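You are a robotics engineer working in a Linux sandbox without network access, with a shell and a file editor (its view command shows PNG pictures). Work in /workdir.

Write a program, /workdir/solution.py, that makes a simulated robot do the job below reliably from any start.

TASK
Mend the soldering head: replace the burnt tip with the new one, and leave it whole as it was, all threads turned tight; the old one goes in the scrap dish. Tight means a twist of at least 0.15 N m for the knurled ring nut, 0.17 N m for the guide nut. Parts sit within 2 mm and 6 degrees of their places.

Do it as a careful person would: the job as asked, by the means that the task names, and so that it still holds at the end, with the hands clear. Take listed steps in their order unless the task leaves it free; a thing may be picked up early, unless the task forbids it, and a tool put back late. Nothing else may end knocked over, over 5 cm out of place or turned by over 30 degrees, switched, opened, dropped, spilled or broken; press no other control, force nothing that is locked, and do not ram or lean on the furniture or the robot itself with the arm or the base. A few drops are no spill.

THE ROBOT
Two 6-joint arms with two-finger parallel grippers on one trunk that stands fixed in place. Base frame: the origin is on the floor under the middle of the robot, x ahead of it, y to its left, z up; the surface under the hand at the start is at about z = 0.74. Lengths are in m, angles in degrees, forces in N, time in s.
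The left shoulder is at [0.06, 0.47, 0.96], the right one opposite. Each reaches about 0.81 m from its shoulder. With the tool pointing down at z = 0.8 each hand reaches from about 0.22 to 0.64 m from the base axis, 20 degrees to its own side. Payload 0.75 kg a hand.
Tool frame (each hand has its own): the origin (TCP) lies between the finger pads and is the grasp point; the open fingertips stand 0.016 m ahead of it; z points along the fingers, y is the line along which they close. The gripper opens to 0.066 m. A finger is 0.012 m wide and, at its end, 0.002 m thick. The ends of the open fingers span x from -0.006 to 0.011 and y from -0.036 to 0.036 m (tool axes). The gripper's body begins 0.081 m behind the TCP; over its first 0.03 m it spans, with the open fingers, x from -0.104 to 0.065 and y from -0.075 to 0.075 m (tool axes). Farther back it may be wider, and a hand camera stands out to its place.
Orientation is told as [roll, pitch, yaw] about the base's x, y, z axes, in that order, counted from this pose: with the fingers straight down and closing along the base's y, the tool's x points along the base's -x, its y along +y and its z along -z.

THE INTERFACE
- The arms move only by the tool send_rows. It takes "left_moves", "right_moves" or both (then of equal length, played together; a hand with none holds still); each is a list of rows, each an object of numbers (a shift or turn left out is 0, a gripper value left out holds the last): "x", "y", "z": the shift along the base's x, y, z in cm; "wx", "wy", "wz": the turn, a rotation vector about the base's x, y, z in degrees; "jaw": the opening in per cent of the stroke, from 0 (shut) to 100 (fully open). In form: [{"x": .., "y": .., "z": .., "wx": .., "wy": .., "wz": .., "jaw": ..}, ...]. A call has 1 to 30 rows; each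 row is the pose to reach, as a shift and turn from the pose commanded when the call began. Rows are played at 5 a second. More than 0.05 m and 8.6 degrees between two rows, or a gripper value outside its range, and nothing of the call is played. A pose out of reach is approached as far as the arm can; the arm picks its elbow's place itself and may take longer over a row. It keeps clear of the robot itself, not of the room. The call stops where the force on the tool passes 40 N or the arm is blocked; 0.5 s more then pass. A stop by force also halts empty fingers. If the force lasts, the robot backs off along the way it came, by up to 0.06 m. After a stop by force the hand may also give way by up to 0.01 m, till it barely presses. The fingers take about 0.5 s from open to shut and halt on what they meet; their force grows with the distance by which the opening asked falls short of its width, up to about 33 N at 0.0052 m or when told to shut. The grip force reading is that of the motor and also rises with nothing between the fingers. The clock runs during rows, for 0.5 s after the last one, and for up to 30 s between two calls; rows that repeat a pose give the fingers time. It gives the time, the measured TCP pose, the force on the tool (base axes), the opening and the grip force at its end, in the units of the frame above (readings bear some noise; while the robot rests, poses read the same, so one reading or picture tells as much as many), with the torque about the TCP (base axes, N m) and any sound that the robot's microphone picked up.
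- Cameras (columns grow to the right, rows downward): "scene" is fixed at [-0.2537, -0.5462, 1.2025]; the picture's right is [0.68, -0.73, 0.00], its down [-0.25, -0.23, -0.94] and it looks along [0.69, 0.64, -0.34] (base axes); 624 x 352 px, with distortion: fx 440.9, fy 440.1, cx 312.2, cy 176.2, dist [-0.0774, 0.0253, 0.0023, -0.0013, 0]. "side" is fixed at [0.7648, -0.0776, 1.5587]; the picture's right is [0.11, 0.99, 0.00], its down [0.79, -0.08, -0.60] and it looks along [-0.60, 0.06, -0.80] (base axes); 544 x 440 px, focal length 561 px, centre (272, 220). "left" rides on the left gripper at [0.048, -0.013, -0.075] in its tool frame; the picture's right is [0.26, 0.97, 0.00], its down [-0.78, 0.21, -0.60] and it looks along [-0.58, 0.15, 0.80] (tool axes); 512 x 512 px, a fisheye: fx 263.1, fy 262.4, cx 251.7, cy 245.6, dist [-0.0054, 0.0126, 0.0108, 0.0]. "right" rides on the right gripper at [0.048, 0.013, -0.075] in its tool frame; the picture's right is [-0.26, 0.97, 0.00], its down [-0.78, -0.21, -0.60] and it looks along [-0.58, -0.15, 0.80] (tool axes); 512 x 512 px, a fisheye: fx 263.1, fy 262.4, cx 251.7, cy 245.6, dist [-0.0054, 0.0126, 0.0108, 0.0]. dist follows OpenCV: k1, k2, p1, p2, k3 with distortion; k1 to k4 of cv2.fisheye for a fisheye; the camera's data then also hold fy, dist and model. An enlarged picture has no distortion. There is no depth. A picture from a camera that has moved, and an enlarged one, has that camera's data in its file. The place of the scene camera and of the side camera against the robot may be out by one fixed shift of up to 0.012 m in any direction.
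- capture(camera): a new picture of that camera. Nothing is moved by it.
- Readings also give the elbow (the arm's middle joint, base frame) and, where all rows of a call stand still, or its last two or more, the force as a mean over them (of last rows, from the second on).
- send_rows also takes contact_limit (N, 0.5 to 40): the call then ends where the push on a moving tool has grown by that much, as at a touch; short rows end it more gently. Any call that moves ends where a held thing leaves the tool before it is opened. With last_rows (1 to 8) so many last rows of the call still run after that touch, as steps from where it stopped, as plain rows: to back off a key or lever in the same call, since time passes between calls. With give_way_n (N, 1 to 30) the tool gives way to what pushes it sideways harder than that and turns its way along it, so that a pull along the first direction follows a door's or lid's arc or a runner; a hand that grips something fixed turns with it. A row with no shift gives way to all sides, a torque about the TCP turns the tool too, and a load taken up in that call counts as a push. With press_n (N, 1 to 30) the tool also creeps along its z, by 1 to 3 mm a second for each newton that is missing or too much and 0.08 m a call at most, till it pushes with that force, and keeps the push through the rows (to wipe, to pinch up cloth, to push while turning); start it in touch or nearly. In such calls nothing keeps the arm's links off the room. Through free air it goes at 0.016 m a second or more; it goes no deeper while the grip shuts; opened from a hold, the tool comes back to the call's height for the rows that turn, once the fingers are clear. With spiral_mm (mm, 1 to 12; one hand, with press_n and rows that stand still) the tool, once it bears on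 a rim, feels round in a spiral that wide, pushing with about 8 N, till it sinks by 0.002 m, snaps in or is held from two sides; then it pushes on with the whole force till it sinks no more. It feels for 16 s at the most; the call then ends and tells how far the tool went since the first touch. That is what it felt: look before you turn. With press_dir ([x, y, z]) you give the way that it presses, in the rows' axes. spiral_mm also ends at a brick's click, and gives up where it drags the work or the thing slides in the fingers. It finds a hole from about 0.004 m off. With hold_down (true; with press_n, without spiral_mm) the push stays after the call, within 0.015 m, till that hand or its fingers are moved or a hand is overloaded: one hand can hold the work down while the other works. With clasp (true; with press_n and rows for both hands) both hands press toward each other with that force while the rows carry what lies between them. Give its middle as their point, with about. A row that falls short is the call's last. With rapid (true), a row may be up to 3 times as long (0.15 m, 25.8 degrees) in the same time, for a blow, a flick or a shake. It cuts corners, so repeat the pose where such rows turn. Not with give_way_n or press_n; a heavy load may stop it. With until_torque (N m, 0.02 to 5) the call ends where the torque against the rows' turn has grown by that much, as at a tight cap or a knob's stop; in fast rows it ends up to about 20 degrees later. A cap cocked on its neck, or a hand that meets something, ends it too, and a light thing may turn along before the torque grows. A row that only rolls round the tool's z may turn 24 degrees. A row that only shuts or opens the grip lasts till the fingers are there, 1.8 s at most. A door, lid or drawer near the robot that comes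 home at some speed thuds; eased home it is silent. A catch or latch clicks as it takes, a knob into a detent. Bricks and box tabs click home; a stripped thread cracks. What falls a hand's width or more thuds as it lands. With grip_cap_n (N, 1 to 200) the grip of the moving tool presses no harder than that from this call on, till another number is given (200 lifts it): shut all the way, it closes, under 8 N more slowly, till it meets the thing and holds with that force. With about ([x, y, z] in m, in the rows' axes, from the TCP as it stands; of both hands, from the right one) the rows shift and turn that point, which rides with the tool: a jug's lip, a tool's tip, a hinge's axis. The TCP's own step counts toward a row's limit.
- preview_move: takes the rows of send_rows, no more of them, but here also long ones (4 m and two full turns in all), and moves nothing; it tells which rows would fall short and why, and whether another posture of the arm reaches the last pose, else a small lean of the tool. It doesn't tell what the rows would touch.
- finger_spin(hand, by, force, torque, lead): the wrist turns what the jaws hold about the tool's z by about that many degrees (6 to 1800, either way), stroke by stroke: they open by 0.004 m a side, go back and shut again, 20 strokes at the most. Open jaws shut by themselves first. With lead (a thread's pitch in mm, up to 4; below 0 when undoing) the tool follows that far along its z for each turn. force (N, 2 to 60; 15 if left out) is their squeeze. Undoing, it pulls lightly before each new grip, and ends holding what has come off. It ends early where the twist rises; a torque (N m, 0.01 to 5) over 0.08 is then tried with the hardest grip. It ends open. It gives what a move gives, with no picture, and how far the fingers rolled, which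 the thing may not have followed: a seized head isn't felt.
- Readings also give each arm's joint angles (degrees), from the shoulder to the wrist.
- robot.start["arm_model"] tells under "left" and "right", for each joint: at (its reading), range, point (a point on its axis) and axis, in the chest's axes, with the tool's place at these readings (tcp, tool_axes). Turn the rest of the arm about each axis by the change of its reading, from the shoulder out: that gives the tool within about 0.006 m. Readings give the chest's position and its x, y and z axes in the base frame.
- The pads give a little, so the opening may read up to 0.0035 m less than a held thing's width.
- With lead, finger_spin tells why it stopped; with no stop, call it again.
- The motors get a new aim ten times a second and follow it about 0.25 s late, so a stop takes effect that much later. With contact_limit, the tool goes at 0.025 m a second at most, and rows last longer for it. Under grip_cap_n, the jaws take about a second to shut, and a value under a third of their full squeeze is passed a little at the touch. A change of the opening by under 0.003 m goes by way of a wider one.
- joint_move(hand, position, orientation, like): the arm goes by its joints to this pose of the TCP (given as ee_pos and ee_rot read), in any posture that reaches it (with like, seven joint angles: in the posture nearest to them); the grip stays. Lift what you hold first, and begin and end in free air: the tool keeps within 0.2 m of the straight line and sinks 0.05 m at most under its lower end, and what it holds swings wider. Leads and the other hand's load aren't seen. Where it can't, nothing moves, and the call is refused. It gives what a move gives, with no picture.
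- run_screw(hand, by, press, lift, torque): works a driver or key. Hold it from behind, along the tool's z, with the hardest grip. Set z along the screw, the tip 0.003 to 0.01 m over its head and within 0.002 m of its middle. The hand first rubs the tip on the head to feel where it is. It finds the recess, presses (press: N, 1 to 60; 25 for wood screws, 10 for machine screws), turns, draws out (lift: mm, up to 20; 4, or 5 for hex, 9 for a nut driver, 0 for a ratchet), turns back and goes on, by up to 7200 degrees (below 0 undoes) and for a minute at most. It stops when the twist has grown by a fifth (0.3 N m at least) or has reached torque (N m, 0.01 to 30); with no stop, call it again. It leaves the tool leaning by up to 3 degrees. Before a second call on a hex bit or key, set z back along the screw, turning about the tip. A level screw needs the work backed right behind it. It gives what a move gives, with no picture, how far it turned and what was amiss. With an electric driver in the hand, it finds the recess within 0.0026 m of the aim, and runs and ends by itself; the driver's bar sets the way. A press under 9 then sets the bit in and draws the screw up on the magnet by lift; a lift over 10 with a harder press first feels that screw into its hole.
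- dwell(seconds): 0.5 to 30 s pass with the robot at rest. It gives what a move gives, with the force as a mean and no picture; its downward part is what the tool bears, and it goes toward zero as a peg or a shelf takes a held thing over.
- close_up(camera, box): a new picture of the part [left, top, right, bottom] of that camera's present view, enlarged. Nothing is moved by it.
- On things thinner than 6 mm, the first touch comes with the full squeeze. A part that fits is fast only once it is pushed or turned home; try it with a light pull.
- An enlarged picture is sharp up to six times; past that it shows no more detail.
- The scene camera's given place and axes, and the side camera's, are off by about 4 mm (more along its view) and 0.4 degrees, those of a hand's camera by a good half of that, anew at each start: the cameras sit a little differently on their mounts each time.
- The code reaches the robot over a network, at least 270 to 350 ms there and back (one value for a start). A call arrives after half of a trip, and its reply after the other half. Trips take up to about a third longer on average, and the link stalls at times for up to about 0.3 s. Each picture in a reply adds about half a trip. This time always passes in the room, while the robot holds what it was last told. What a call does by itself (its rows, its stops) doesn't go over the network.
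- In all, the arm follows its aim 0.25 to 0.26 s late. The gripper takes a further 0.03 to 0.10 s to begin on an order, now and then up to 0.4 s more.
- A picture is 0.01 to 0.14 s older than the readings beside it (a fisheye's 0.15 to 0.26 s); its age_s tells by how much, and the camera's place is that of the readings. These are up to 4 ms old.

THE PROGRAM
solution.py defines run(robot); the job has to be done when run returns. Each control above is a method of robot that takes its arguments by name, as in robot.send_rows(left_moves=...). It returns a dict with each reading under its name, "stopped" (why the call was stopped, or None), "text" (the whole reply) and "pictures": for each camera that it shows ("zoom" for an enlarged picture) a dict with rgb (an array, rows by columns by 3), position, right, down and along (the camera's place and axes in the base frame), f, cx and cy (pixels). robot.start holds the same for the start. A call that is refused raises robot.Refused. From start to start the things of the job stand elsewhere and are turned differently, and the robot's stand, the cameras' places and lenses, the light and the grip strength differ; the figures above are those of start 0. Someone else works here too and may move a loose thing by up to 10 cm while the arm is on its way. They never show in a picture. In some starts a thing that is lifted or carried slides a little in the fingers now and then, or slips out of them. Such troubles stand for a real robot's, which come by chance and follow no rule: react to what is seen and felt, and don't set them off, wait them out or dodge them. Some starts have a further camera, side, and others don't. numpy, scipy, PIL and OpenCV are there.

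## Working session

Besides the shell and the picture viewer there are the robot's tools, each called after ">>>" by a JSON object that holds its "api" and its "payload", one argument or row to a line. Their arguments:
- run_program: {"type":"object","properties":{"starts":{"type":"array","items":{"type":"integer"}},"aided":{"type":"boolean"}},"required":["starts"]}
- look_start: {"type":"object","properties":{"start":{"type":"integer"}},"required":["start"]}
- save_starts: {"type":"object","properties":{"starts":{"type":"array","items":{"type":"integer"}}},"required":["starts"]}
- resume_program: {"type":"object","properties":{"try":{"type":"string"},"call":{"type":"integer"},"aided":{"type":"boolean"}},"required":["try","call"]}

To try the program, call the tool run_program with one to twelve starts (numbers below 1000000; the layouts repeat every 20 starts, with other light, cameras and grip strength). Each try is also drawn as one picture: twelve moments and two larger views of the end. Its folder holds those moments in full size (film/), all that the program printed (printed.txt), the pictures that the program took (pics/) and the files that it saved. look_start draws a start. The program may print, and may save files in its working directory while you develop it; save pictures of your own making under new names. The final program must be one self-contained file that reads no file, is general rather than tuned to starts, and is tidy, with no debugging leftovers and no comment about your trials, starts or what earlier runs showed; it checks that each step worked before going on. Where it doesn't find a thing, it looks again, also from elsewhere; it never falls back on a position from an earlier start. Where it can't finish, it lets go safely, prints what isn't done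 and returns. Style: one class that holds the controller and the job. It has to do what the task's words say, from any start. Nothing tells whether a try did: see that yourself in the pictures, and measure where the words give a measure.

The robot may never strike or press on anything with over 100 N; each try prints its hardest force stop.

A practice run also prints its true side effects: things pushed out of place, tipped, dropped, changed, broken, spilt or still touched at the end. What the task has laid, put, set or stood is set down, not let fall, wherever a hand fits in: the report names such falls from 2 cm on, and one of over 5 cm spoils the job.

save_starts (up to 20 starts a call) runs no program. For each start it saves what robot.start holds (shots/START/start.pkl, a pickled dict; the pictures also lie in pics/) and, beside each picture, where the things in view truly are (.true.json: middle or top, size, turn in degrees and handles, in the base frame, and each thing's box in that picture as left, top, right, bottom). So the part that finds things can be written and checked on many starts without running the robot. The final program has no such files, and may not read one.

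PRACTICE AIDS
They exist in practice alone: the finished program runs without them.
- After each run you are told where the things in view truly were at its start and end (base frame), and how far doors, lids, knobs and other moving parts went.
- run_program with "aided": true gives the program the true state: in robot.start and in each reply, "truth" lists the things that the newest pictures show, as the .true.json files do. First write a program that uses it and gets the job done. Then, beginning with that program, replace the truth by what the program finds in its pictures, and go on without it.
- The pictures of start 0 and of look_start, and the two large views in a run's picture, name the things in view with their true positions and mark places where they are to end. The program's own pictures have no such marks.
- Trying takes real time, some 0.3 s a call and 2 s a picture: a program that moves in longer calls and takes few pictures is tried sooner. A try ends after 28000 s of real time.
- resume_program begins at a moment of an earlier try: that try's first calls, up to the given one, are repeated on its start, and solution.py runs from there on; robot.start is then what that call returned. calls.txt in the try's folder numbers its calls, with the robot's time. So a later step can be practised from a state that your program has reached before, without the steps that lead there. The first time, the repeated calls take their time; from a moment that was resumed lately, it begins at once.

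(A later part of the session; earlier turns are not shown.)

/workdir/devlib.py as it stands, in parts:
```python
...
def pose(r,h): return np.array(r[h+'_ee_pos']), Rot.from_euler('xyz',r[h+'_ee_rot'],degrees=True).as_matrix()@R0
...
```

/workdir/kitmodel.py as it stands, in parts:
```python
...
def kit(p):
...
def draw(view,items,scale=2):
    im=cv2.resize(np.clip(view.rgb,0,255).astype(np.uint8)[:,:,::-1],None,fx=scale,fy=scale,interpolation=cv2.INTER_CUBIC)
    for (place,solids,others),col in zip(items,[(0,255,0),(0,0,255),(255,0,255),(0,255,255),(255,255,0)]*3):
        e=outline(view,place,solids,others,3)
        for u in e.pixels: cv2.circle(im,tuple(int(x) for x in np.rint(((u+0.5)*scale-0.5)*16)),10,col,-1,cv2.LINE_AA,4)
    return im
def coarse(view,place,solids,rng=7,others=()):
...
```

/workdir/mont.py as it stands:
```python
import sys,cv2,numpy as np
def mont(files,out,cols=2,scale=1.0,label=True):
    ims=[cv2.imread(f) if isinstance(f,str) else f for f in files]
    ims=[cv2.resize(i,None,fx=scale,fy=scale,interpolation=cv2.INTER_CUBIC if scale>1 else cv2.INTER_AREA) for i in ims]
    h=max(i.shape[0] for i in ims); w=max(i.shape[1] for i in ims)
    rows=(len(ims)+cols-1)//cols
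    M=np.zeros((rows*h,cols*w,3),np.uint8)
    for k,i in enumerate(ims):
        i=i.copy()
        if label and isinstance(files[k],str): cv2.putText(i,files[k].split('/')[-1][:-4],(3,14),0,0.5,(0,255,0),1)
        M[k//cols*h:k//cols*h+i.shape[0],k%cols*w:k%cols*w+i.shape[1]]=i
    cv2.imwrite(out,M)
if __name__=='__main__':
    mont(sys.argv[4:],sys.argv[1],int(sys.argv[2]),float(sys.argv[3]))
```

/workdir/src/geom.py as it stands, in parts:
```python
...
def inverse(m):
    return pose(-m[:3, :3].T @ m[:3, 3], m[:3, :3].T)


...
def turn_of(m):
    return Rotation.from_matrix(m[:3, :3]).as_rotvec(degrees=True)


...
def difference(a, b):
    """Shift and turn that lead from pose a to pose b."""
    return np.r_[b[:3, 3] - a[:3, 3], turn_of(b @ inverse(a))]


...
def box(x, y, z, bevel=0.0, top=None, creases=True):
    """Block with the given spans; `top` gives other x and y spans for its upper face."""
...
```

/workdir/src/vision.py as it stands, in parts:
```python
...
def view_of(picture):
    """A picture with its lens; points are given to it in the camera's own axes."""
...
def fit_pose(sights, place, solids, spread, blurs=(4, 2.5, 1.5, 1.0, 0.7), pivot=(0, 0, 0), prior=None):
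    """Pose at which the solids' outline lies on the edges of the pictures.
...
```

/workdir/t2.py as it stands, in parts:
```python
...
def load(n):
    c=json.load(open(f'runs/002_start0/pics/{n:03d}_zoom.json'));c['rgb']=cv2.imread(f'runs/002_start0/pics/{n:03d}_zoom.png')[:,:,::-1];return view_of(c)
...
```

View /workdir/v/a.png

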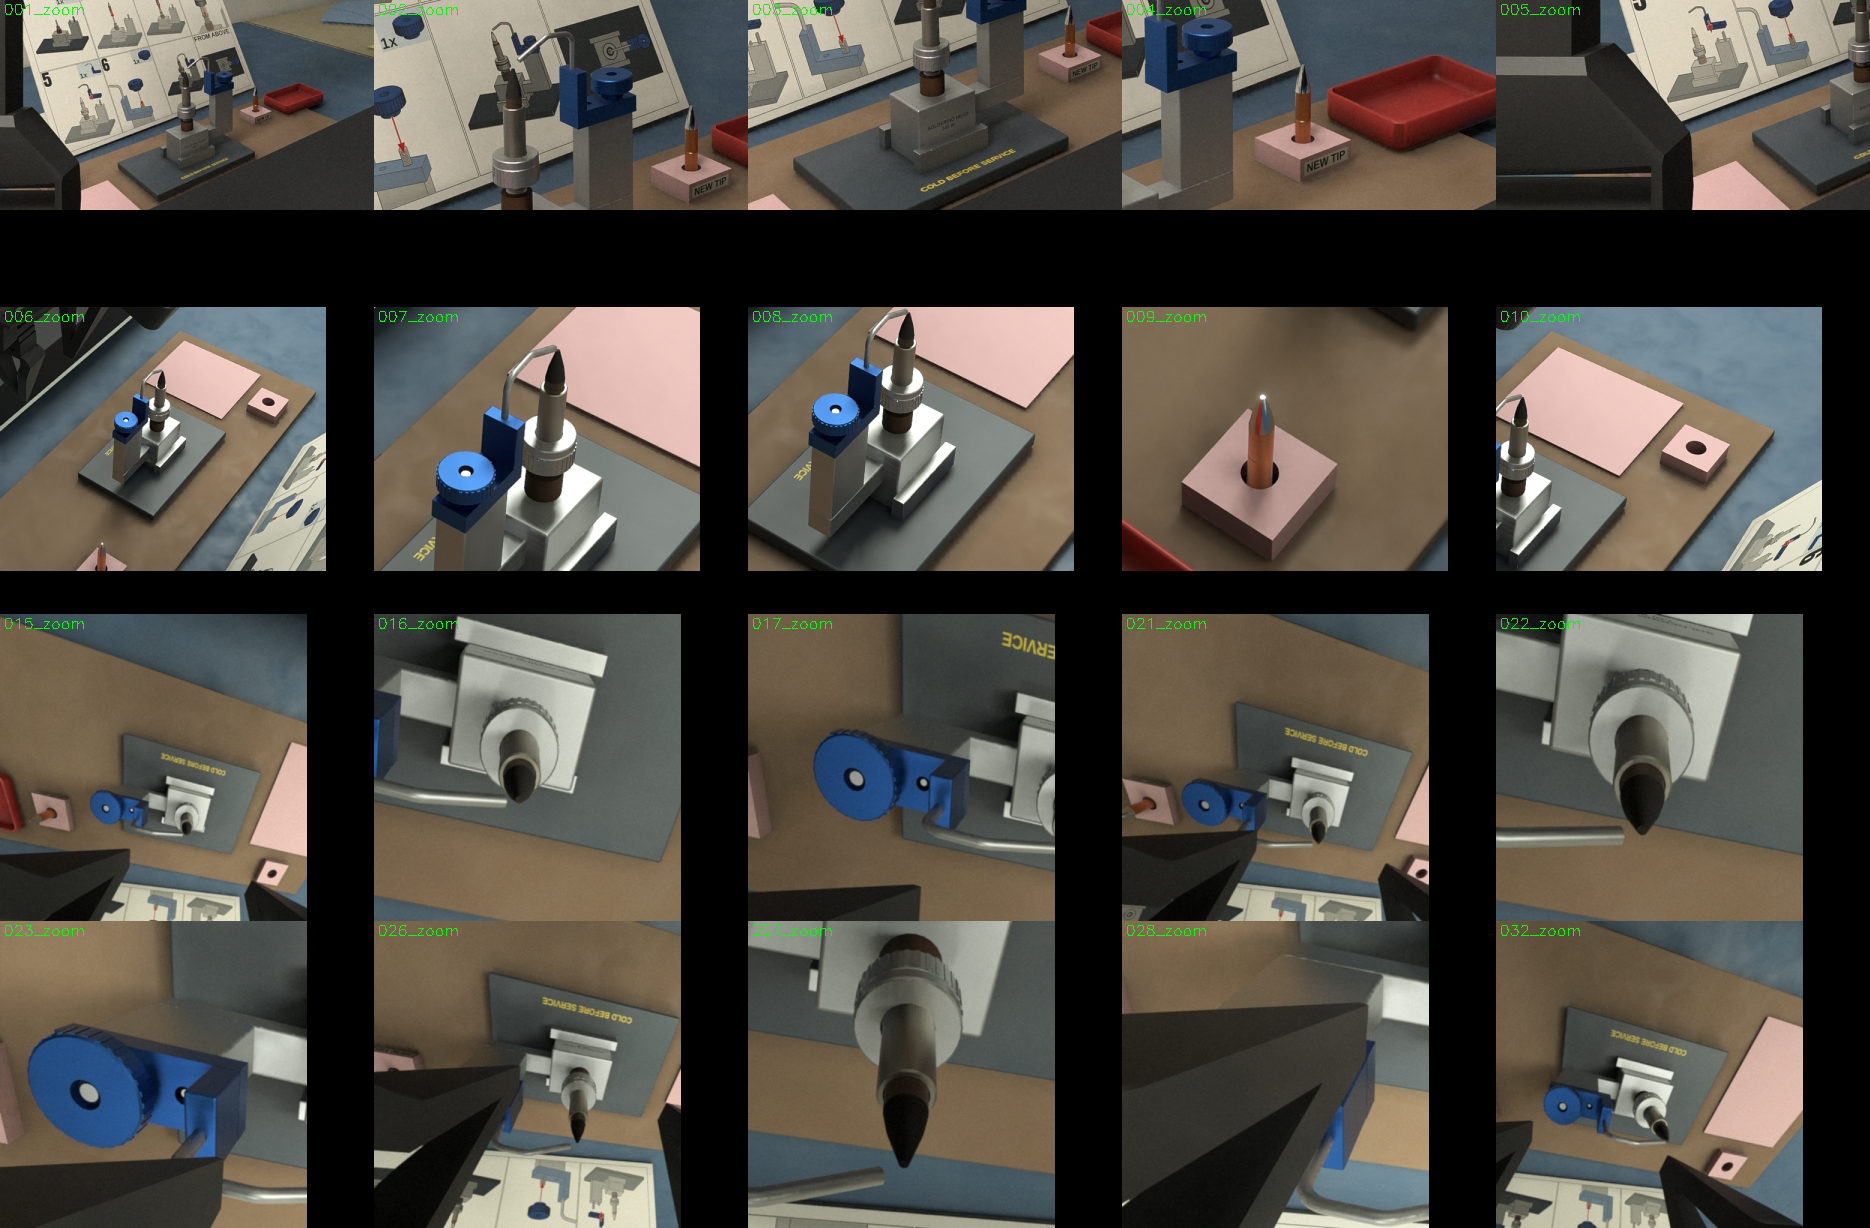

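```bash
cd /workdir && cat > t5.py <<'EOF'
from kitmodel import *
exec(open('src/kin.py').read())
import pickle,time
from devlib import pose as rp
from mont import mont
np.set_printoptions(linewidth=200,suppress=True,precision=2)
par=pickle.load(open('par004.pkl','rb'))[0]
S=list(kit(par).values())
def fingers(gap):
    return [box((-14.7,17.7),(s*(gap/2+4),s*(gap/2+20.4)),(-25,16),top=((-0.1,9.8),(s*(gap/2-0.1),s*(gap/2+1.7))),creases=False) for s in(1,-1)]
out={}
for run in('006_start0','006_start2','006_start24'):
    log,am,O=pickle.load(open(f'runs/{run}/log.pkl','rb'))
    shots=pickle.load(open(f'runs/{run}/shots.pkl','rb'))
    K=pose(O*1000);err={};ims=[];res=[]
    for i,s in enumerate(shots):
        if s.get('zoom') or i<4:continue
        v=view_of(s['pic']);h=s['cam']
        pm,Rm=rp(s['r'],h);T=pose(pm*1000,Rm)
        oth=[(inverse(v.told)@T,fingers(66))]
        t=time.time()
        P=inverse(v.told)@K
        P=coarse(v,P,S,others=oth)
        f=fit_pose([(v,np.eye(4),oth)],P,S,(20,20,20,8,8,8),blurs=(4,3,2.5,1.5,1,.7,.7),pivot=(0,0,800))
        C=K@inverse(f.place)
        d=difference(v.told,C)
        Tt=C@inverse(v.told)@T
        print(run,i,h,'agree %.2f'%f.agreement,f.points,'tcp',difference(T,Tt),'sig',f.sigma,'%.1fs'%(time.time()-t))
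        res.append((i,h,T,Tt,v.told,C,s['r'],f.agreement))
        if len(ims)<6 and i%7==4:ims.append(draw(v,[(f.place,S,oth)],1))
    out[run]=res
    mont(ims,f'v/{run}.png',3)
pickle.dump(out,open('true006.pkl','wb'))
EOF
OMP_NUM_THREADS=1 python t5.py
```

```text
006_start0 4 left agree 0.67 837 tcp [-3.13 -1.84  0.53 -1.15  0.62  2.92] sig [0.09 0.09 0.25 0.06 0.06 0.05] 0.5s
006_start0 5 left agree 0.68 842 tcp [-2.89 -1.85  0.62 -1.12  0.6   2.9 ] sig [0.09 0.09 0.25 0.06 0.06 0.05] 0.5s
006_start0 6 left agree 0.69 867 tcp [-3.05 -1.75  0.3  -1.34  0.54  2.89] sig [0.09 0.08 0.23 0.06 0.06 0.05] 0.5s
006_start0 7 left agree 0.69 876 tcp [-2.74 -1.98  0.64 -1.27  0.59  2.9 ] sig [0.08 0.08 0.23 0.06 0.05 0.05] 0.5s
006_start0 8 left agree 0.68 823 tcp [-2.91 -1.69  0.78 -1.14  0.59  2.86] sig [0.09 0.09 0.26 0.06 0.06 0.05] 0.4s
006_start0 9 left agree 0.69 854 tcp [-2.96 -1.99  0.62 -1.22  0.71  2.95] sig [0.09 0.08 0.23 0.06 0.06 0.05] 0.5s
006_start0 10 left agree 0.69 838 tcp [-2.83 -1.8   0.45 -1.18  0.62  2.89] sig [0.09 0.09 0.25 0.06 0.06 0.05] 0.4s
006_start0 11 left agree 0.67 833 tcp [-3.04 -1.81  0.7  -1.13  0.57  2.86] sig [0.09 0.09 0.25 0.06 0.06 0.05] 0.4s
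006_start0 12 left agree 0.69 834 tcp [-3.04 -2.06  0.64 -1.17  0.64  2.91] sig [0.09 0.09 0.25 0.06 0.06 0.05] 0.4s
006_start0 13 left agree 0.69 696 tcp [-1.71 -2.59  0.87 -1.17  0.51  3.03] sig [0.07 0.12 0.35 0.08 0.06 0.07] 0.4s
006_start0 14 left agree 0.68 739 tcp [-2.54 -2.65  0.78 -1.12  0.59  2.94] sig [0.08 0.1  0.27 0.07 0.06 0.06] 0.4s
006_start0 15 left agree 0.68 806 tcp [-2.63 -1.27  0.73 -1.15  0.64  2.95] sig [0.09 0.1  0.24 0.07 0.06 0.05] 0.4s
006_start0 16 left agree 0.64 773 tcp [-2.12 -0.96  0.47 -1.02  0.62  3.  ] sig [0.08 0.13 0.25 0.08 0.06 0.06] 0.4s
006_start0 17 left agree 0.66 663 tcp [-1.62 -0.77  0.87 -0.99  0.48  2.91] sig [0.08 0.13 0.27 0.09 0.06 0.07] 0.4s
006_start0 18 left agree 0.65 767 tcp [-1.99 -0.85  0.67 -0.97  0.66  2.96] sig [0.07 0.13 0.24 0.08 0.06 0.06] 0.4s
006_start0 19 left agree 0.68 855 tcp [-3.04 -2.01  0.46 -1.1   0.59  2.92] sig [0.08 0.08 0.23 0.06 0.06 0.05] 0.5s
006_start0 20 left agree 0.72 613 tcp [-2.29 -2.22  0.41 -1.13  0.26  3.13] sig [0.13 0.2  0.36 0.14 0.1  0.07] 0.3s
006_start0 21 left agree 0.69 452 tcp [-2.03 -2.52 -0.51 -1.19  0.03  3.46] sig [0.23 0.22 0.48 0.16 0.14 0.07] 0.3s
006_start0 22 left agree 0.68 453 tcp [-2.22 -2.48 -0.84 -1.12 -0.04  3.45] sig [0.23 0.22 0.49 0.17 0.13 0.07] 0.3s
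006_start0 23 left agree 0.68 449 tcp [-2.19 -2.49 -0.69 -1.12 -0.06  3.5 ] sig [0.23 0.19 0.43 0.14 0.12 0.06] 0.3s
006_start0 24 left agree 0.66 476 tcp [-1.96 -2.4  -0.65 -1.1   0.11  3.47] sig [0.22 0.24 0.52 0.18 0.13 0.06] 0.3s
006_start0 25 left agree 0.69 465 tcp [-1.94 -2.27 -0.41 -1.18  0.08  3.44] sig [0.22 0.19 0.42 0.14 0.12 0.06] 0.3s
006_start0 26 left agree 0.69 430 tcp [-2.5  -2.95 -0.64 -0.96 -0.2   3.44] sig [0.26 0.26 0.58 0.2  0.14 0.07] 0.3s
006_start0 27 left agree 0.69 453 tcp [-2.7  -2.53 -0.77 -1.19 -0.06  3.39] sig [0.23 0.23 0.51 0.17 0.14 0.07] 0.3s
006_start0 28 right agree 0.64 575 tcp [ 2.9  -1.29 -1.72 -0.84 -0.55  0.96] sig [0.14 0.26 0.33 0.06 0.08 0.09] 0.3s
006_start0 29 right agree 0.65 561 tcp [ 3.23 -1.52 -1.99 -0.87 -0.61  0.94] sig [0.14 0.26 0.31 0.06 0.08 0.09] 0.3s
006_start0 30 right agree 0.65 564 tcp [ 3.27 -1.25 -2.09 -0.75 -0.6   0.98] sig [0.14 0.25 0.31 0.06 0.08 0.09] 0.4s
006_start0 31 right agree 0.64 642 tcp [ 3.31 -1.06 -1.4  -0.76 -0.62  0.97] sig [0.13 0.21 0.27 0.06 0.08 0.08] 0.4s
006_start0 32 right agree 0.64 629 tcp [ 3.63 -1.54 -2.56 -1.02 -0.58  0.85] sig [0.14 0.21 0.27 0.06 0.08 0.08] 0.3s
006_start0 33 right agree 0.67 514 tcp [ 4.14 -1.37 -1.98 -0.96 -0.68  0.74] sig [0.17 0.25 0.3  0.06 0.09 0.09] 0.3s
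006_start0 34 right agree 0.63 567 tcp [ 3.37 -1.46 -1.89 -0.82 -0.59  0.95] sig [0.14 0.25 0.32 0.06 0.08 0.09] 0.3s
006_start0 35 right agree 0.65 594 tcp [ 3.66 -1.81 -2.58 -0.99 -0.48  0.93] sig [0.14 0.2  0.28 0.06 0.08 0.08] 0.3s
006_start0 36 right agree 0.64 557 tcp [ 3.06 -1.45 -1.61 -0.8  -0.6   0.93] sig [0.15 0.27 0.34 0.06 0.08 0.09] 0.3s
006_start0 37 right agree 0.60 520 tcp [ 3.95 -0.23 -0.68 -0.1  -1.13  0.83] sig [0.16 0.21 0.23 0.11 0.14 0.08] 0.3s
006_start0 38 right agree 0.60 504 tcp [ 3.55 -0.01 -0.6  -0.03 -1.03  0.86] sig [0.18 0.22 0.24 0.12 0.14 0.08] 0.3s
006_start0 39 right agree 0.58 528 tcp [ 3.93 -0.39 -0.42 -0.03 -1.18  0.81] sig [0.16 0.22 0.24 0.11 0.13 0.08] 0.3s
006_start0 40 right agree 0.62 499 tcp [ 3.77 -0.49 -0.53 -0.11 -1.08  0.8 ] sig [0.17 0.21 0.23 0.11 0.14 0.08] 0.3s
006_start2 4 left agree 0.68 846 tcp [-5.21 -8.29  1.14 -0.8  -2.49  0.73] sig [0.09 0.08 0.22 0.05 0.06 0.05] 0.4s
006_start2 5 left agree 0.67 848 tcp [-4.85 -8.41  1.09 -0.75 -2.52  0.77] sig [0.09 0.09 0.23 0.05 0.06 0.05] 0.4s
006_start2 6 left agree 0.68 893 tcp [-5.96 -9.24  1.2  -0.98 -2.56  0.51] sig [0.1  0.08 0.22 0.05 0.06 0.05] 0.5s
006_start2 7 left agree 0.66 895 tcp [-5.11 -8.51  1.62 -0.84 -2.54  0.63] sig [0.08 0.08 0.22 0.05 0.06 0.05] 0.5s
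006_start2 8 left agree 0.65 840 tcp [-5.04 -8.65  0.9  -0.81 -2.52  0.74] sig [0.09 0.09 0.24 0.05 0.06 0.05] 0.4s
006_start2 9 left agree 0.68 880 tcp [-5.33 -8.82  1.46 -0.86 -2.48  0.66] sig [0.09 0.08 0.21 0.05 0.06 0.05] 0.5s
006_start2 10 left agree 0.67 862 tcp [-5.25 -8.53  0.91 -0.84 -2.5   0.69] sig [0.09 0.08 0.22 0.05 0.06 0.05] 0.5s
006_start2 11 left agree 0.67 831 tcp [-5.02 -8.41  1.19 -0.81 -2.49  0.77] sig [0.09 0.09 0.23 0.05 0.06 0.05] 0.5s
006_start2 12 left agree 0.67 852 tcp [-5.04 -8.65  1.31 -0.86 -2.49  0.7 ] sig [0.09 0.08 0.23 0.05 0.06 0.05] 0.5s
006_start2 13 left agree 0.65 664 tcp [ -2.11 -11.8    1.94  -1.08  -2.61   0.86] sig [0.08 0.13 0.36 0.08 0.06 0.07] 0.4s
006_start2 14 left agree 0.64 788 tcp [ -4.21 -11.02   1.63  -0.9   -2.45   0.72] sig [0.08 0.11 0.28 0.07 0.06 0.05] 0.4s
006_start2 15 left agree 0.65 797 tcp [-4.24 -6.4   1.3  -0.73 -2.6   0.78] sig [0.09 0.1  0.25 0.07 0.06 0.05] 0.4s
006_start2 16 left agree 0.63 738 tcp [-2.2  -5.53  1.19 -0.61 -2.75  0.85] sig [0.08 0.13 0.25 0.08 0.06 0.06] 0.4s
006_start2 17 left agree 0.67 675 tcp [-0.16 -6.45  1.32 -0.63 -2.94  0.81] sig [0.08 0.12 0.27 0.09 0.06 0.07] 0.4s
006_start2 18 left agree 0.64 751 tcp [-1.95 -5.62  0.93 -0.58 -2.78  0.81] sig [0.08 0.13 0.25 0.08 0.06 0.06] 0.4s
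006_start2 19 left agree 0.67 869 tcp [-5.18 -8.8   1.12 -0.78 -2.52  0.73] sig [0.09 0.08 0.22 0.05 0.06 0.05] 0.5s
006_start2 20 left agree 0.70 611 tcp [-3.5  -6.38  2.14 -0.15 -2.71  0.4 ] sig [0.14 0.21 0.38 0.14 0.09 0.07] 0.3s
006_start2 21 left agree 0.67 454 tcp [-4.87 -5.87  1.68 -0.66 -2.68 -0.06] sig [0.24 0.23 0.5  0.17 0.13 0.07] 0.3s
006_start2 22 left agree 0.65 459 tcp [-4.75 -6.08  1.57 -0.57 -2.68 -0.12] sig [0.24 0.24 0.55 0.19 0.13 0.07] 0.3s
006_start2 23 left agree 0.66 441 tcp [-5.01 -6.6   1.33 -0.6  -2.64 -0.13] sig [0.22 0.2  0.45 0.15 0.12 0.07] 0.3s
006_start2 24 left agree 0.63 465 tcp [-4.65 -5.26  1.38 -0.46 -2.69  0.02] sig [0.24 0.24 0.53 0.18 0.13 0.07] 0.3s
006_start2 25 left agree 0.67 472 tcp [-4.86 -6.14  1.72 -0.54 -2.6  -0.05] sig [0.22 0.2  0.43 0.15 0.12 0.06] 0.3s
006_start2 26 left agree 0.64 444 tcp [-4.46 -6.54  1.1  -0.57 -2.71 -0.17] sig [0.27 0.28 0.67 0.22 0.14 0.07] 0.3s
006_start2 27 left agree 0.66 472 tcp [-5.02 -6.09  1.32 -0.79 -2.69 -0.13] sig [0.24 0.25 0.59 0.2  0.14 0.07] 0.3s
006_start2 28 right agree 0.66 591 tcp [ 6.78 -4.97 -5.21 -0.61  2.49 -1.7 ] sig [0.12 0.24 0.31 0.06 0.08 0.08] 0.3s
006_start2 29 right agree 0.67 599 tcp [ 6.82 -5.72 -4.95 -0.64  2.51 -1.85] sig [0.11 0.22 0.28 0.06 0.07 0.08] 0.3s
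006_start2 30 right agree 0.65 623 tcp [ 6.63 -4.92 -4.98 -0.64  2.54 -1.77] sig [0.11 0.21 0.27 0.06 0.07 0.08] 0.3s
006_start2 31 right agree 0.67 685 tcp [ 6.69 -5.33 -5.39 -0.64  2.41 -1.81] sig [0.11 0.2  0.25 0.06 0.07 0.08] 0.4s
006_start2 32 right agree 0.67 658 tcp [ 7.53 -5.81 -5.46 -0.63  2.33 -1.95] sig [0.12 0.2  0.25 0.06 0.07 0.08] 0.4s
006_start2 33 right agree 0.67 562 tcp [ 7.49 -5.59 -5.44 -0.59  2.49 -1.84] sig [0.13 0.21 0.25 0.06 0.08 0.08] 0.3s
006_start2 34 right agree 0.68 593 tcp [ 6.74 -5.12 -5.05 -0.63  2.49 -1.74] sig [0.12 0.23 0.3  0.06 0.08 0.08] 0.3s
006_start2 35 right agree 0.69 638 tcp [ 7.18 -5.8  -5.61 -0.63  2.31 -1.94] sig [0.12 0.18 0.25 0.06 0.07 0.08] 0.4s
006_start2 36 right agree 0.67 582 tcp [ 6.79 -4.63 -4.84 -0.62  2.53 -1.75] sig [0.12 0.24 0.3  0.06 0.08 0.09] 0.3s
006_start2 37 right agree 0.60 524 tcp [ 6.34 -1.1  -1.02  1.26  2.24 -1.42] sig [0.17 0.21 0.22 0.11 0.13 0.08] 0.3s
006_start2 38 right agree 0.59 516 tcp [ 5.97 -1.46 -1.3   1.17  2.32 -1.4 ] sig [0.17 0.22 0.24 0.11 0.13 0.08] 0.3s
006_start2 39 right agree 0.56 525 tcp [ 6.85 -1.08 -0.88  1.26  2.36 -1.4 ] sig [0.16 0.22 0.24 0.11 0.13 0.08] 0.3s
006_start2 40 right agree 0.60 517 tcp [ 6.3  -1.52 -0.83  1.21  2.27 -1.38] sig [0.16 0.22 0.22 0.11 0.13 0.08] 0.3s
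006_start24 4 left agree 0.65 842 tcp [ 0.09  3.99  5.28  3.15 -0.64 -1.96] sig [0.09 0.09 0.26 0.06 0.06 0.05] 0.4s
006_start24 5 left agree 0.66 846 tcp [ 0.25  3.83  5.38  3.13 -0.66 -1.93] sig [0.09 0.09 0.27 0.07 0.06 0.05] 0.4s
006_start24 6 left agree 0.65 847 tcp [ 0.33  3.83  5.82  3.11 -0.71 -1.81] sig [0.1  0.09 0.27 0.06 0.06 0.05] 0.4s
006_start24 7 left agree 0.66 866 tcp [-0.02  3.6   5.26  3.16 -0.65 -1.93] sig [0.09 0.09 0.27 0.07 0.06 0.05] 0.4s
006_start24 8 left agree 0.64 844 tcp [ 0.26  3.94  5.61  3.08 -0.69 -1.84] sig [0.09 0.09 0.27 0.07 0.07 0.05] 0.4s
006_start24 9 left agree 0.65 852 tcp [ 0.52  3.89  5.22  3.12 -0.7  -2.1 ] sig [0.09 0.08 0.25 0.06 0.06 0.05] 0.5s
006_start24 10 left agree 0.66 846 tcp [ 0.51  3.79  5.53  3.1  -0.62 -2.03] sig [0.09 0.09 0.26 0.06 0.06 0.05] 0.4s
006_start24 11 left agree 0.65 848 tcp [ 0.21  3.97  5.5   3.08 -0.63 -1.89] sig [0.09 0.09 0.27 0.07 0.06 0.05] 0.4s
006_start24 12 left agree 0.65 837 tcp [ 0.51  3.77  5.21  3.06 -0.65 -2.01] sig [0.09 0.09 0.27 0.07 0.06 0.05] 0.4s
006_start24 13 left agree 0.66 694 tcp [ 2.28  1.5   6.31  3.08 -0.68 -1.73] sig [0.07 0.12 0.37 0.08 0.06 0.07] 0.4s
006_start24 14 left agree 0.66 746 tcp [ 0.62  1.84  5.74  3.12 -0.65 -1.95] sig [0.08 0.1  0.3  0.07 0.06 0.06] 0.4s
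006_start24 15 left agree 0.65 777 tcp [ 1.3   5.34  5.39  3.05 -0.6  -1.96] sig [0.09 0.11 0.27 0.08 0.07 0.05] 0.4s
006_start24 16 left agree 0.67 731 tcp [ 2.57  5.56  5.36  3.18 -0.68 -1.9 ] sig [0.08 0.13 0.26 0.08 0.06 0.05] 0.4s
006_start24 17 left agree 0.65 692 tcp [ 3.96  4.54  5.63  3.16 -0.77 -1.92] sig [0.09 0.13 0.29 0.09 0.06 0.06] 0.4s
006_start24 18 left agree 0.66 723 tcp [ 2.64  5.67  5.49  3.14 -0.65 -1.9 ] sig [0.08 0.13 0.25 0.08 0.06 0.05] 0.4s
006_start24 19 left agree 0.65 858 tcp [ 0.2   3.72  5.2   3.11 -0.63 -2.06] sig [0.08 0.08 0.25 0.06 0.06 0.05] 0.4s
006_start24 20 left agree 0.69 580 tcp [ 0.06  3.98  5.16  3.23  0.08 -2.72] sig [0.14 0.24 0.46 0.17 0.11 0.07] 0.3s
006_start24 21 left agree 0.64 456 tcp [-0.85  2.33  3.96  2.91  0.2  -3.66] sig [0.25 0.25 0.59 0.2  0.14 0.07] 0.3s
006_start24 22 left agree 0.61 463 tcp [-0.8   2.19  3.83  2.84  0.23 -3.7 ] sig [0.26 0.24 0.53 0.18 0.14 0.07] 0.3s
006_start24 23 left agree 0.63 435 tcp [-1.05  1.68  3.82  3.09  0.19 -3.57] sig [0.26 0.23 0.53 0.17 0.13 0.07] 0.3s
006_start24 24 left agree 0.61 477 tcp [-0.85  2.16  3.63  2.55  0.26 -4.  ] sig [0.24 0.23 0.51 0.18 0.13 0.07] 0.3s
006_start24 25 left agree 0.65 457 tcp [-1.26  1.99  3.41  2.69  0.25 -3.78] sig [0.23 0.23 0.52 0.18 0.13 0.07] 0.3s
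006_start24 26 left agree 0.61 433 tcp [ 0.35  2.2   4.63  2.93  0.14 -3.56] sig [0.32 0.27 0.65 0.21 0.16 0.08] 0.3s
006_start24 27 left agree 0.64 455 tcp [ 0.05  2.47  4.4   2.86  0.11 -3.63] sig [0.26 0.24 0.55 0.18 0.14 0.07] 0.3s
006_start24 28 right agree 0.74 611 tcp [ 1.21 -6.68 -0.2   2.42  5.5  -5.12] sig [0.14 0.21 0.29 0.06 0.08 0.08] 0.3s
006_start24 29 right agree 0.73 630 tcp [ 1.87 -6.59 -0.26  2.52  5.48 -5.15] sig [0.13 0.19 0.25 0.05 0.07 0.08] 0.3s
006_start24 30 right agree 0.74 644 tcp [ 1.6  -6.7   0.36  2.4   5.55 -5.08] sig [0.13 0.18 0.25 0.06 0.07 0.08] 0.3s
006_start24 31 right agree 0.71 720 tcp [ 0.96 -6.82 -0.38  2.39  5.39 -5.24] sig [0.12 0.17 0.23 0.05 0.07 0.07] 0.4s
006_start24 32 right agree 0.73 669 tcp [ 1.08 -6.97 -0.52  2.66  5.34 -5.26] sig [0.14 0.17 0.24 0.05 0.07 0.08] 0.3s
006_start24 33 right agree 0.72 579 tcp [ 1.85 -6.79 -0.66  2.7   5.7  -4.94] sig [0.15 0.18 0.24 0.05 0.08 0.08] 0.3s
006_start24 34 right agree 0.74 621 tcp [ 1.36 -6.78 -0.08  2.45  5.48 -5.12] sig [0.14 0.2  0.28 0.06 0.08 0.08] 0.3s
006_start24 35 right agree 0.76 646 tcp [ 1.   -6.91 -0.66  2.62  5.25 -5.33] sig [0.13 0.16 0.24 0.05 0.07 0.07] 0.3s
006_start24 36 right agree 0.74 611 tcp [ 1.32 -6.8  -0.44  2.44  5.58 -5.05] sig [0.14 0.2  0.28 0.06 0.08 0.08] 0.3s
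006_start24 37 right agree 0.66 524 tcp [ 1.7  -4.92  1.42  3.4   5.05 -5.25] sig [0.14 0.19 0.21 0.09 0.12 0.08] 0.3s
006_start24 38 right agree 0.67 529 tcp [ 1.33 -4.93  1.5   3.23  5.13 -5.26] sig [0.14 0.2  0.21 0.09 0.11 0.07] 0.3s
006_start24 39 right agree 0.67 541 tcp [ 1.35 -4.75  1.34  3.31  5.13 -5.13] sig [0.13 0.19 0.2  0.08 0.11 0.07] 0.3s
006_start24 40 right agree 0.67 528 tcp [ 1.25 -4.68  1.11  3.39  5.12 -5.25] sig [0.13 0.19 0.2  0.09 0.11 0.07] 0.3s
```

```bash
cd /workdir && cat > t6.py <<'EOF'
from kitmodel import *
import pickle
from devlib import pose as rp
from mont import mont
from scipy.optimize import least_squares
np.set_printoptions(linewidth=200,suppress=True,precision=2)
def fingers(gap):
    return [box((-14.7,17.7),(s*(gap/2+4),s*(gap/2+20.4)),(-25,16),top=((-0.1,9.8),(s*(gap/2-0.1),s*(gap/2+1.7))),creases=False) for s in(1,-1)]
out=pickle.load(open('true006.pkl','rb'));ims=[]
for run,res in out.items():
    shots=pickle.load(open(f'runs/{run}/shots.pkl','rb'))
    R=[r for r in res if 4<=r[0]<=19]
    def f(x):
        o=[]
        for i,h,T,Tt,told,C,r,a in R:
            Tt2=Tt@pose((x[0],x[1],0),(x[2],x[3],0))
            w=1 if i>=13 else 0.4
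            o.append((difference(T,Tt2)-x[4:])*[1,1,1,3,3,3]*w)
        return np.ravel(o)
    s=least_squares(f,np.zeros(10));x=s.x
    print(run,'true tool in nominal tool (xy shift, tilt)',x[:4],'rms',np.std(s.fun))
    for k in(1,3):
        sh=shots[k];v=view_of(sh['pic']);pm,Rm=rp(sh['r'],sh['cam']);T=pose(pm*1000,Rm)
        P0=inverse(v.told)@T;gap=sh['r'][sh['cam']+'_finger_gap']*1000
        F=fingers(gap)
        ft=fit_pose([(v,np.eye(4),())],P0,F,(2,2,2,.15,.15,.15),blurs=(16,12,8,6,4,3,2,1.5,1,1),pivot=(47.5,0,-75))
        d=inverse(P0)@ft.place
        print('   ',sh['cam'],gap,'finger fit',d[:3,3],turn_of(d),ft.agreement,ft.sigma,'nominal',inverse(P0)[:3,3])
        ims.append(draw(v,[(ft.place,F,())],1))
mont(ims,'v/a.png',3)
EOF
OMP_NUM_THREADS=1 python t6.py; OMP_NUM_THREADS=1 python t4.py | grep -v '^      '
cat > solution.py <<'EOF'
import sys; sys.path.insert(0,'/workdir')
from devlib import *
def run(robot):
    def show(r,h='left'): print(r.get('t'),r[h+'_ee_pos'],r[h+'_ee_rot'],r[h+'_joint angles'],r[h+'_contact_force'],r[h+'_wrist_torque'],r['stopped'])
    show(robot.start)
    print(robot.preview_move(left_moves=[dict(x=0)])['text'])
    print(robot.preview_move(left_moves=[dict(x=60)])['text'])
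    r=robot.joint_move(hand='left',position=[0.33,0.1,1.0],orientation=[0,0,0]);show(r);print(r['text'])
    show(robot.dwell(seconds=2))
    for p in([0.33,0.1,1.03],[0.33,0.1,1.0],[0.33,0.1,1.0],[0.33,0.1,1.002],[0.36,0.1,1.0],[0.33,0.1,1.0]):
        r=robot.joint_move(hand='left',position=p,orientation=[0,0,0]);print(p);show(r)
    for z in(3,-3,-3,3):
        r=robot.send_rows(left_moves=[dict(z=z*k/5) for k in range(1,6)]);print(z);show(r)
    print(r['text'])
    for rows in([dict(wz=20*k) for k in range(1,6)],[dict(wz=-20*k,z=0.05*k) for k in range(1,6)],[dict(wz=20*k,wx=0.1*k) for k in range(1,6)],[dict(wz=-8*k) for k in range(1,30)]):
        try: show(robot.send_rows(left_moves=rows))
        except robot.Refused as e: print('refused',e)
EOF
```

```text
006_start0 true tool in nominal tool (xy shift, tilt) [-0.93  0.15 -0.06 -0.07] rms 0.09749482795199386
    left 65.9 finger fit [-2.31  0.37 -1.28] [0.03 0.01 0.01] 0.7238316406668184 [0.18 0.24 0.23 0.12 0.14 0.1 ] nominal [ 47.9  -12.49 -75.4 ]
    right 65.9 finger fit [-0.83 -0.6  -2.98] [-0.07  0.04  0.01] 0.7391171595164066 [0.18 0.24 0.22 0.12 0.13 0.1 ] nominal [ 48.11  12.9  -74.94]
006_start2 true tool in nominal tool (xy shift, tilt) [-3.09  0.    0.05 -0.22] rms 0.14482775756657107
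    left 66.0 finger fit [-5.27  0.54  2.32] [-0.02 -0.01  0.13] 0.7035327550637268 [0.18 0.24 0.23 0.12 0.14 0.1 ] nominal [ 47.   -12.22 -75.24]
    right 66.0 finger fit [-1.05  2.86 -1.73] [-0.05  0.02 -0.02] 0.7216138093741449 [0.18 0.25 0.22 0.12 0.14 0.1 ] nominal [ 47.45  12.7  -74.7 ]
006_start24 true tool in nominal tool (xy shift, tilt) [-2.11 -0.2  -0.01 -0.04] rms 0.166102989097637
    left 66.0 finger fit [-4.23 -0.01  4.31] [0.03 0.   0.  ] 0.6961753978646196 [0.18 0.24 0.23 0.12 0.14 0.1 ] nominal [ 47.27 -12.58 -75.04]
    right 66.0 finger fit [-5.   -0.29  2.01] [ 0.01 -0.02 -0.08] 0.7027265750612028 [0.18 0.24 0.22 0.12 0.14 0.1 ] nominal [ 47.61  12.06 -74.86]
006_start0 left off [-0.13 -0.47  7.94  1.03 -0.76  0.19] d [0.14 0.73 0.49 0.21 0.24 0.16] bias [ 0.16 -0.95 -0.41 -0.14 -0.07  0.  ] rms [0.1, 0.26, 0.3, 0.15, 0.22, 0.22]
   lag from tau res [0.15 0.24 0.24 0.19 0.21 0.25] diag [-0.42, 0.36, -3.23, -0.15, 2.8, 0.02]
006_start0 right off [-1.19 -0.09  3.21 -0.98 -0.13 -0.14] d [0.17 0.73 0.49 0.15 0.28 0.16] bias [ 0.2  -0.65 -0.32 -0.   -0.06  0.01] rms [0.12, 0.39, 0.18, 0.64, 0.28, 0.61]
   lag from tau res [0.18 0.18 0.16 0.43 0.23 0.42] diag [-0.4, -0.53, -2.71, -0.02, 0.57, 0.02]
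006_start2 left off [ 1.33 -1.16  7.06  0.77 -1.04  0.02] d [0.16 0.68 0.4  0.17 0.26 0.25] bias [ 0.   -0.84 -0.38  0.06 -0.27  0.  ] rms [0.14, 0.21, 0.31, 0.19, 0.29, 0.21]
   lag from tau res [0.2  0.2  0.26 0.22 0.25 0.29] diag [-0.11, 0.03, -2.34, -0.11, 1.4, -0.03]
006_start2 right off [-1.03 -1.69 -2.54 -1.18  0.66  0.29] d [0.19 0.75 0.39 0.28 0.27 0.37] bias [-0.03 -0.24 -0.18  0.25 -0.    0.  ] rms [0.12, 0.28, 0.24, 0.46, 0.25, 0.53]
   lag from tau res [0.15 0.23 0.15 0.44 0.26 0.49] diag [-0.78, -0.56, -2.51, -0.04, 0.96, 0.04]
006_start24 left off [-1.49 -1.86  8.38  0.99 -0.66  0.3 ] d [0.18 0.77 0.49 0.14 0.21 0.23] bias [ 0.3  -1.11 -0.45  0.03  0.06 -0.  ] rms [0.12, 0.2, 0.37, 0.13, 0.29, 0.18]
   lag from tau res [0.16 0.28 0.32 0.16 0.25 0.26] diag [-0.35, 0.35, -2.81, -0.04, 1.69, -0.01]
006_start24 right off [-0.66  0.45  7.39 -0.93 -0.65 -0.06] d [0.13 0.8  0.54 0.27 0.3  0.23] bias [ 0.06 -1.06 -0.4   0.03 -0.08  0.  ] rms [0.1, 0.16, 0.25, 0.57, 0.31, 0.58]
   lag from tau res [0.14 0.15 0.26 0.46 0.31 0.47] diag [-0.04, -0.4, -2.15, -0.02, 1.02, 0.01]
```

>>> {"api": "run_program", "payload": {
  "starts": [0],
  "aided": true
}}

```text
start 0: the program ran to its end; ended at 31 s after 18 calls; force stops 0; side effects: none; picture: runs/007_start0/film.png
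truly, at the start (base frame, m): new tip middle [0.4, -0.14, 0.778], turned -90.0 degrees; tip sleeve middle [0.35, 0.04, 0.852], turned -90.0 degrees; wire guide middle [0.35, -0.002, 0.878], turned -90.0 degrees; knurled ring nut middle [0.35, 0.04, 0.833], turned -90.0 degrees; guide nut middle [0.35, -0.03, 0.865], turned -90.0 degrees; burnt tip middle [0.35, 0.04, 0.862], turned -90.0 degrees; scrap dish top [0.375, -0.234, 0.752], turned 52.0 degrees; scrap dish middle [0.375, -0.234, 0.758], turned 52.0 degrees; service stand middle [0.35, 0.04, 0.809], turned -90.0 degrees; brown kit board middle [0.35, 0.02, 0.751], turned -90.0 degrees; soldering head leaflet middle [0.589, 0.003, 0.873], turned -92.0 degrees
truly, at the end (base frame, m): new tip middle [0.4, -0.14, 0.778], turned -90.0 degrees; tip sleeve middle [0.35, 0.04, 0.852], turned -90.0 degrees; wire guide middle [0.35, -0.002, 0.878], turned -90.0 degrees; knurled ring nut middle [0.35, 0.04, 0.833], turned -90.0 degrees; guide nut middle [0.35, -0.03, 0.865], turned -90.0 degrees; burnt tip middle [0.35, 0.04, 0.862], turned -90.0 degrees; scrap dish top [0.375, -0.234, 0.752], turned 52.0 degrees; service stand middle [0.35, 0.04, 0.809], turned -90.0 degrees; brown kit board middle [0.35, 0.02, 0.751], turned -90.0 degrees; scrap dish middle [0.375, -0.234, 0.758], turned 52.0 degrees; soldering head leaflet middle [0.589, 0.003, 0.873], turned -92.0 degrees
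0.3, 0.2] [53.9, 20.4, 0.0, 74.1, 0.1, 86.1, 54.1] [1.2, -0.1, 2.7] [0.08, 0.11, 0.0] None
[0.33, 0.1, 1.0]
8.0 [0.3297, 0.1001, 0.9967] [0.4, 0.3, 0.2] [53.9, 20.4, 0.0, 74.2, 0.1, 85.9, 54.1] [1.2, -0.8, 2.9] [0.11, 0.13, -0.01] None
[0.33, 0.1, 1.002]
9.1 [0.3296, 0.1002, 0.9965] [0.5, 0.4, 0.2] [53.9, 20.4, 0.0, 74.2, 0.1, 86.0, 54.1] [-1.3, 1.8, -1.0] [-0.17, -0.06, 0.03] None
[0.36, 0.1, 1.0]
10.2 [0.3581, 0.1022, 0.9929] [0.7, 0.6, 0.3] [51.0, 24.2, 0.0, 69.0, 0.1, 87.7, 51.2] [-4.1, 6.6, -1.7] [-0.14, -0.03, 0.0] None
[0.33, 0.1, 1.0]
11.4 [0.3301, 0.1, 0.9849] [1.5, 1.2, 0.0] [53.9, 21.8, 0.0, 74.3, 0.1, 85.9, 53.8] [4.2, -7.1, 0.5] [0.13, 0.11, -0.02] None
3
13.2 [0.3295, 0.1001, 1.0118] [1.8, 1.3, 0.0] [53.9, 21.5, 0.0, 69.6, 0.1, 91.1, 53.8] [-0.1, -0.5, -2.1] [-0.12, -0.1, -0.04] None
-3
15.0 [0.3301, 0.0997, 0.9888] [1.2, 0.9, 0.0] [53.9, 21.4, 0.0, 74.2, 0.1, 85.9, 53.9] [3.3, -4.5, 1.4] [0.06, 0.09, 0.03] None
-3
16.9 [0.3296, 0.1008, 0.9639] [0.6, 0.4, 0.0] [53.9, 21.3, 0.0, 79.0, 0.0, 80.4, 53.9] [1.0, -1.8, 2.3] [0.11, 0.15, 0.03] None
3
18.6 [0.3287, 0.1016, 0.9836] [1.6, 1.2, 0.0] [53.9, 21.4, 0.0, 75.2, 0.0, 85.4, 53.9] [-0.6, 1.2, -2.8] [-0.16, -0.06, -0.02] None
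t: 18.6
left_ee_pos: [0.3287, 0.1016, 0.9836]
left_ee_rot: [1.6, 1.2, 0.0]
left_contact_force: [-0.6, 1.2, -2.8]
left_wrist_torque: [-0.16, -0.06, -0.02]
left_finger_gap: 0.0659
left_gripper_force: 0.0
left_joint angles: [53.9, 21.4, 0.0, 75.2, 0.0, 85.4, 53.9]
left_elbow: [0.1569, 0.337, 1.2181]
right_ee_pos: [0.3213, -0.1445, 1.0491]
right_ee_rot: [-0.7, 0.4, 0.3]
right_contact_force: [-0.6, 0.8, 0.5]
right_wrist_torque: [0.05, 0.0, -0.03]
right_finger_gap: 0.0659
right_gripper_force: 0.1
right_joint angles: [51.2, 12.0, 0.0, 76.5, -0.1, 92.4, 50.9]
right_elbow: [0.136, -0.376, 1.2411]
left joints allow a turn about the tool's z of: [220.0, -120.0]
chest position: [-0.0001, -0.0001, 0.9601]
chest axes: [[1.0, 0.0, 0.0], [0.0, 1.0, 0.0], [0.0, 0.0, 1.0]]
20.5 [0.3288, 0.1014, 0.9861] [0.9, -1.7, 99.6] [53.9, 21.4, 0.0, 74.8, 0.0, 85.8, 153.4] [-0.5, 0.8, -2.2] [-0.03, -0.04, 0.01] None
22.4 [0.3288, 0.1017, 0.9885] [1.7, 1.1, 0.4] [53.9, 21.3, 0.0, 74.4, 0.0, 86.3, 54.3] [0.1, 0.2, -1.4] [0.04, 0.06, 0.0] None
24.2 [0.3291, 0.1007, 0.9919] [0.9, -1.7, 99.8] [53.9, 21.3, 0.0, 73.7, 0.1, 86.8, 153.6] [-2.9, 2.5, -2.1] [-0.12, -0.05, 0.03] None
30.8 [0.33, 0.0998, 0.9892] [-1.4, 0.1, -131.9] [53.8, 21.2, 0.0, 74.3, 0.1, 85.8, -78.1] [1.1, -1.8, -0.7] [-0.06, -0.15, 0.03] None
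```

```bash
cd /workdir && head -60 runs/007_start0/printed.txt | cut -c1-400
```

```text
0.0 [0.2714, 0.0994, 1.0724] [0.7, 0.3, -0.1] [60.3, 14.3, 0.0, 68.8, -0.1, 97.7, 60.1] [0.2, -0.4, 0.7] [0.01, 0.0, 0.03] None
every row is in reach
left hand would fall short: row 1 (row 1: the arm is stretched; short by 0.449 m and 0.0 degrees; no clear posture reaches the last pose from here)
1.9 [0.3289, 0.1009, 0.9982] [0.3, 0.3, 0.3] [53.9, 20.2, 0.0, 74.3, 0.1, 86.0, 54.1] [0.2, -0.4, 2.4] [0.07, 0.1, 0.0] None
t: 1.9
left_ee_pos: [0.3289, 0.1009, 0.9982]
left_ee_rot: [0.3, 0.3, 0.3]
left_contact_force: [0.2, -0.4, 2.4]
left_wrist_torque: [0.07, 0.1, 0.0]
left_finger_gap: 0.0659
left_gripper_force: 0.0
left_joint angles: [53.9, 20.2, 0.0, 74.3, 0.1, 86.0, 54.1]
left_elbow: [0.154, 0.3411, 1.221]
right_ee_pos: [0.3215, -0.1444, 1.0492]
right_ee_rot: [-0.6, 0.4, 0.3]
right_contact_force: [-1.0, -2.1, -1.4]
right_wrist_torque: [0.12, -0.05, -0.03]
right_finger_gap: 0.0659
right_gripper_force: 0.0
right_joint angles: [51.2, 12.0, 0.0, 76.5, 0.0, 92.3, 50.9]
right_elbow: [0.136, -0.376, 1.2411]
chest position: [-0.0001, -0.0001, 0.9601]
chest axes: [[1.0, 0.0, 0.0], [0.0, 1.0, 0.0], [0.0, 0.0, 1.0]]
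4.7 [0.3293, 0.1005, 0.9961] [0.5, 0.4, 0.2] [53.9, 20.4, 0.0, 74.3, 0.1, 85.9, 54.1] [0.0, 1.2, 1.2] [0.1, 0.1, 0.06] None
[0.33, 0.1, 1.03]
5.8 [0.3288, 0.1009, 1.0203] [0.9, 0.7, 0.2] [53.9, 20.4, 0.0, 69.6, 0.1, 91.1, 54.1] [-3.2, 5.0, -1.6] [-0.17, -0.06, -0.01] None
[0.33, 0.1, 1.0]
7.0 [0.3295, 0.1003, 0.9974] [0.4, 0.3, 0.2] [53.9, 20.4, 0.0, 74.1, 0.1, 86.1, 54.1] [1.2, -0.1, 2.7] [0.08, 0.11, 0.0] None
[0.33, 0.1, 1.0]
8.0 [0.3297, 0.1001, 0.9967] [0.4, 0.3, 0.2] [53.9, 20.4, 0.0, 74.2, 0.1, 85.9, 54.1] [1.2, -0.8, 2.9] [0.11, 0.13, -0.01] None
[0.33, 0.1, 1.002]
9.1 [0.3296, 0.1002, 0.9965] [0.5, 0.4, 0.2] [53.9, 20.4, 0.0, 74.2, 0.1, 86.0, 54.1] [-1.3, 1.8, -1.0] [-0.17, -0.06, 0.03] None
[0.36, 0.1, 1.0]
10.2 [0.3581, 0.1022, 0.9929] [0.7, 0.6, 0.3] [51.0, 24.2, 0.0, 69.0, 0.1, 87.7, 51.2] [-4.1, 6.6, -1.7] [-0.14, -0.03, 0.0] None
[0.33, 0.1, 1.0]
11.4 [0.3301, 0.1, 0.9849] [1.5, 1.2, 0.0] [53.9, 21.8, 0.0, 74.3, 0.1, 85.9, 53.8] [4.2, -7.1, 0.5] [0.13, 0.11, -0.02] None
3
13.2 [0.3295, 0.1001, 1.0118] [1.8, 1.3, 0.0] [53.9, 21.5, 0.0, 69.6, 0.1, 91.1, 53.8] [-0.1, -0.5, -2.1] [-0.12, -0.1, -0.04] None
-3
15.0 [0.3301, 0.0997, 0.9888] [1.2, 0.9, 0.0] [53.9, 21.4, 0.0, 74.2, 0.1, 85.9, 53.9] [3.3, -4.5, 1.4] [0.06, 0.09, 0.03] None
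-3
16.9 [0.3296, 0.1008, 0.9639] [0.6, 0.4, 0.0] [53.9, 21.3, 0.0, 79.0, 0.0, 80.4, 53.9] [1.0, -1.8, 2.3] [0.11, 0.15, 0.03] None
3
18.6 [0.3287, 0.1016, 0.9836] [1.6, 1.2, 0.0] [53.9, 21.4, 0.0, 75.2, 0.0, 85.4, 53.9] [-0.6, 1.2, -2.8] [-0.16, -0.06, -0.02] None
t: 18.6
left_ee_pos: [0.3287, 0.1016, 0.9836]
left_ee_rot: [1.6, 1.2, 0.0]
left_contact_force: [-0.6, 1.2, -2.8]
left_wrist_torque: [-0.16, -0.06, -0.02]
left_finger_gap: 0.0659
left_gripper_force: 0.0
left_joint angles: [53.9, 21.4, 0.0, 75.2, 0.0, 85.4, 53.9]
left_elbow: [0.1569, 0.337, 1.2181]
right_ee_pos: [0.3213, -0.1445, 1.0491]
right_ee_rot: [-0.7, 0.4, 0.3]
right_contact_force: [-0.6, 0.8, 0.5]
right_wrist_torque: [0.05, 0.0, -0.03]
right_finger_gap: 0.0659
right_gripper_force: 0.1
right_joint angles: [51.2, 12.0, 0.0, 76.5, -0.1, 92.4, 50.9]
```

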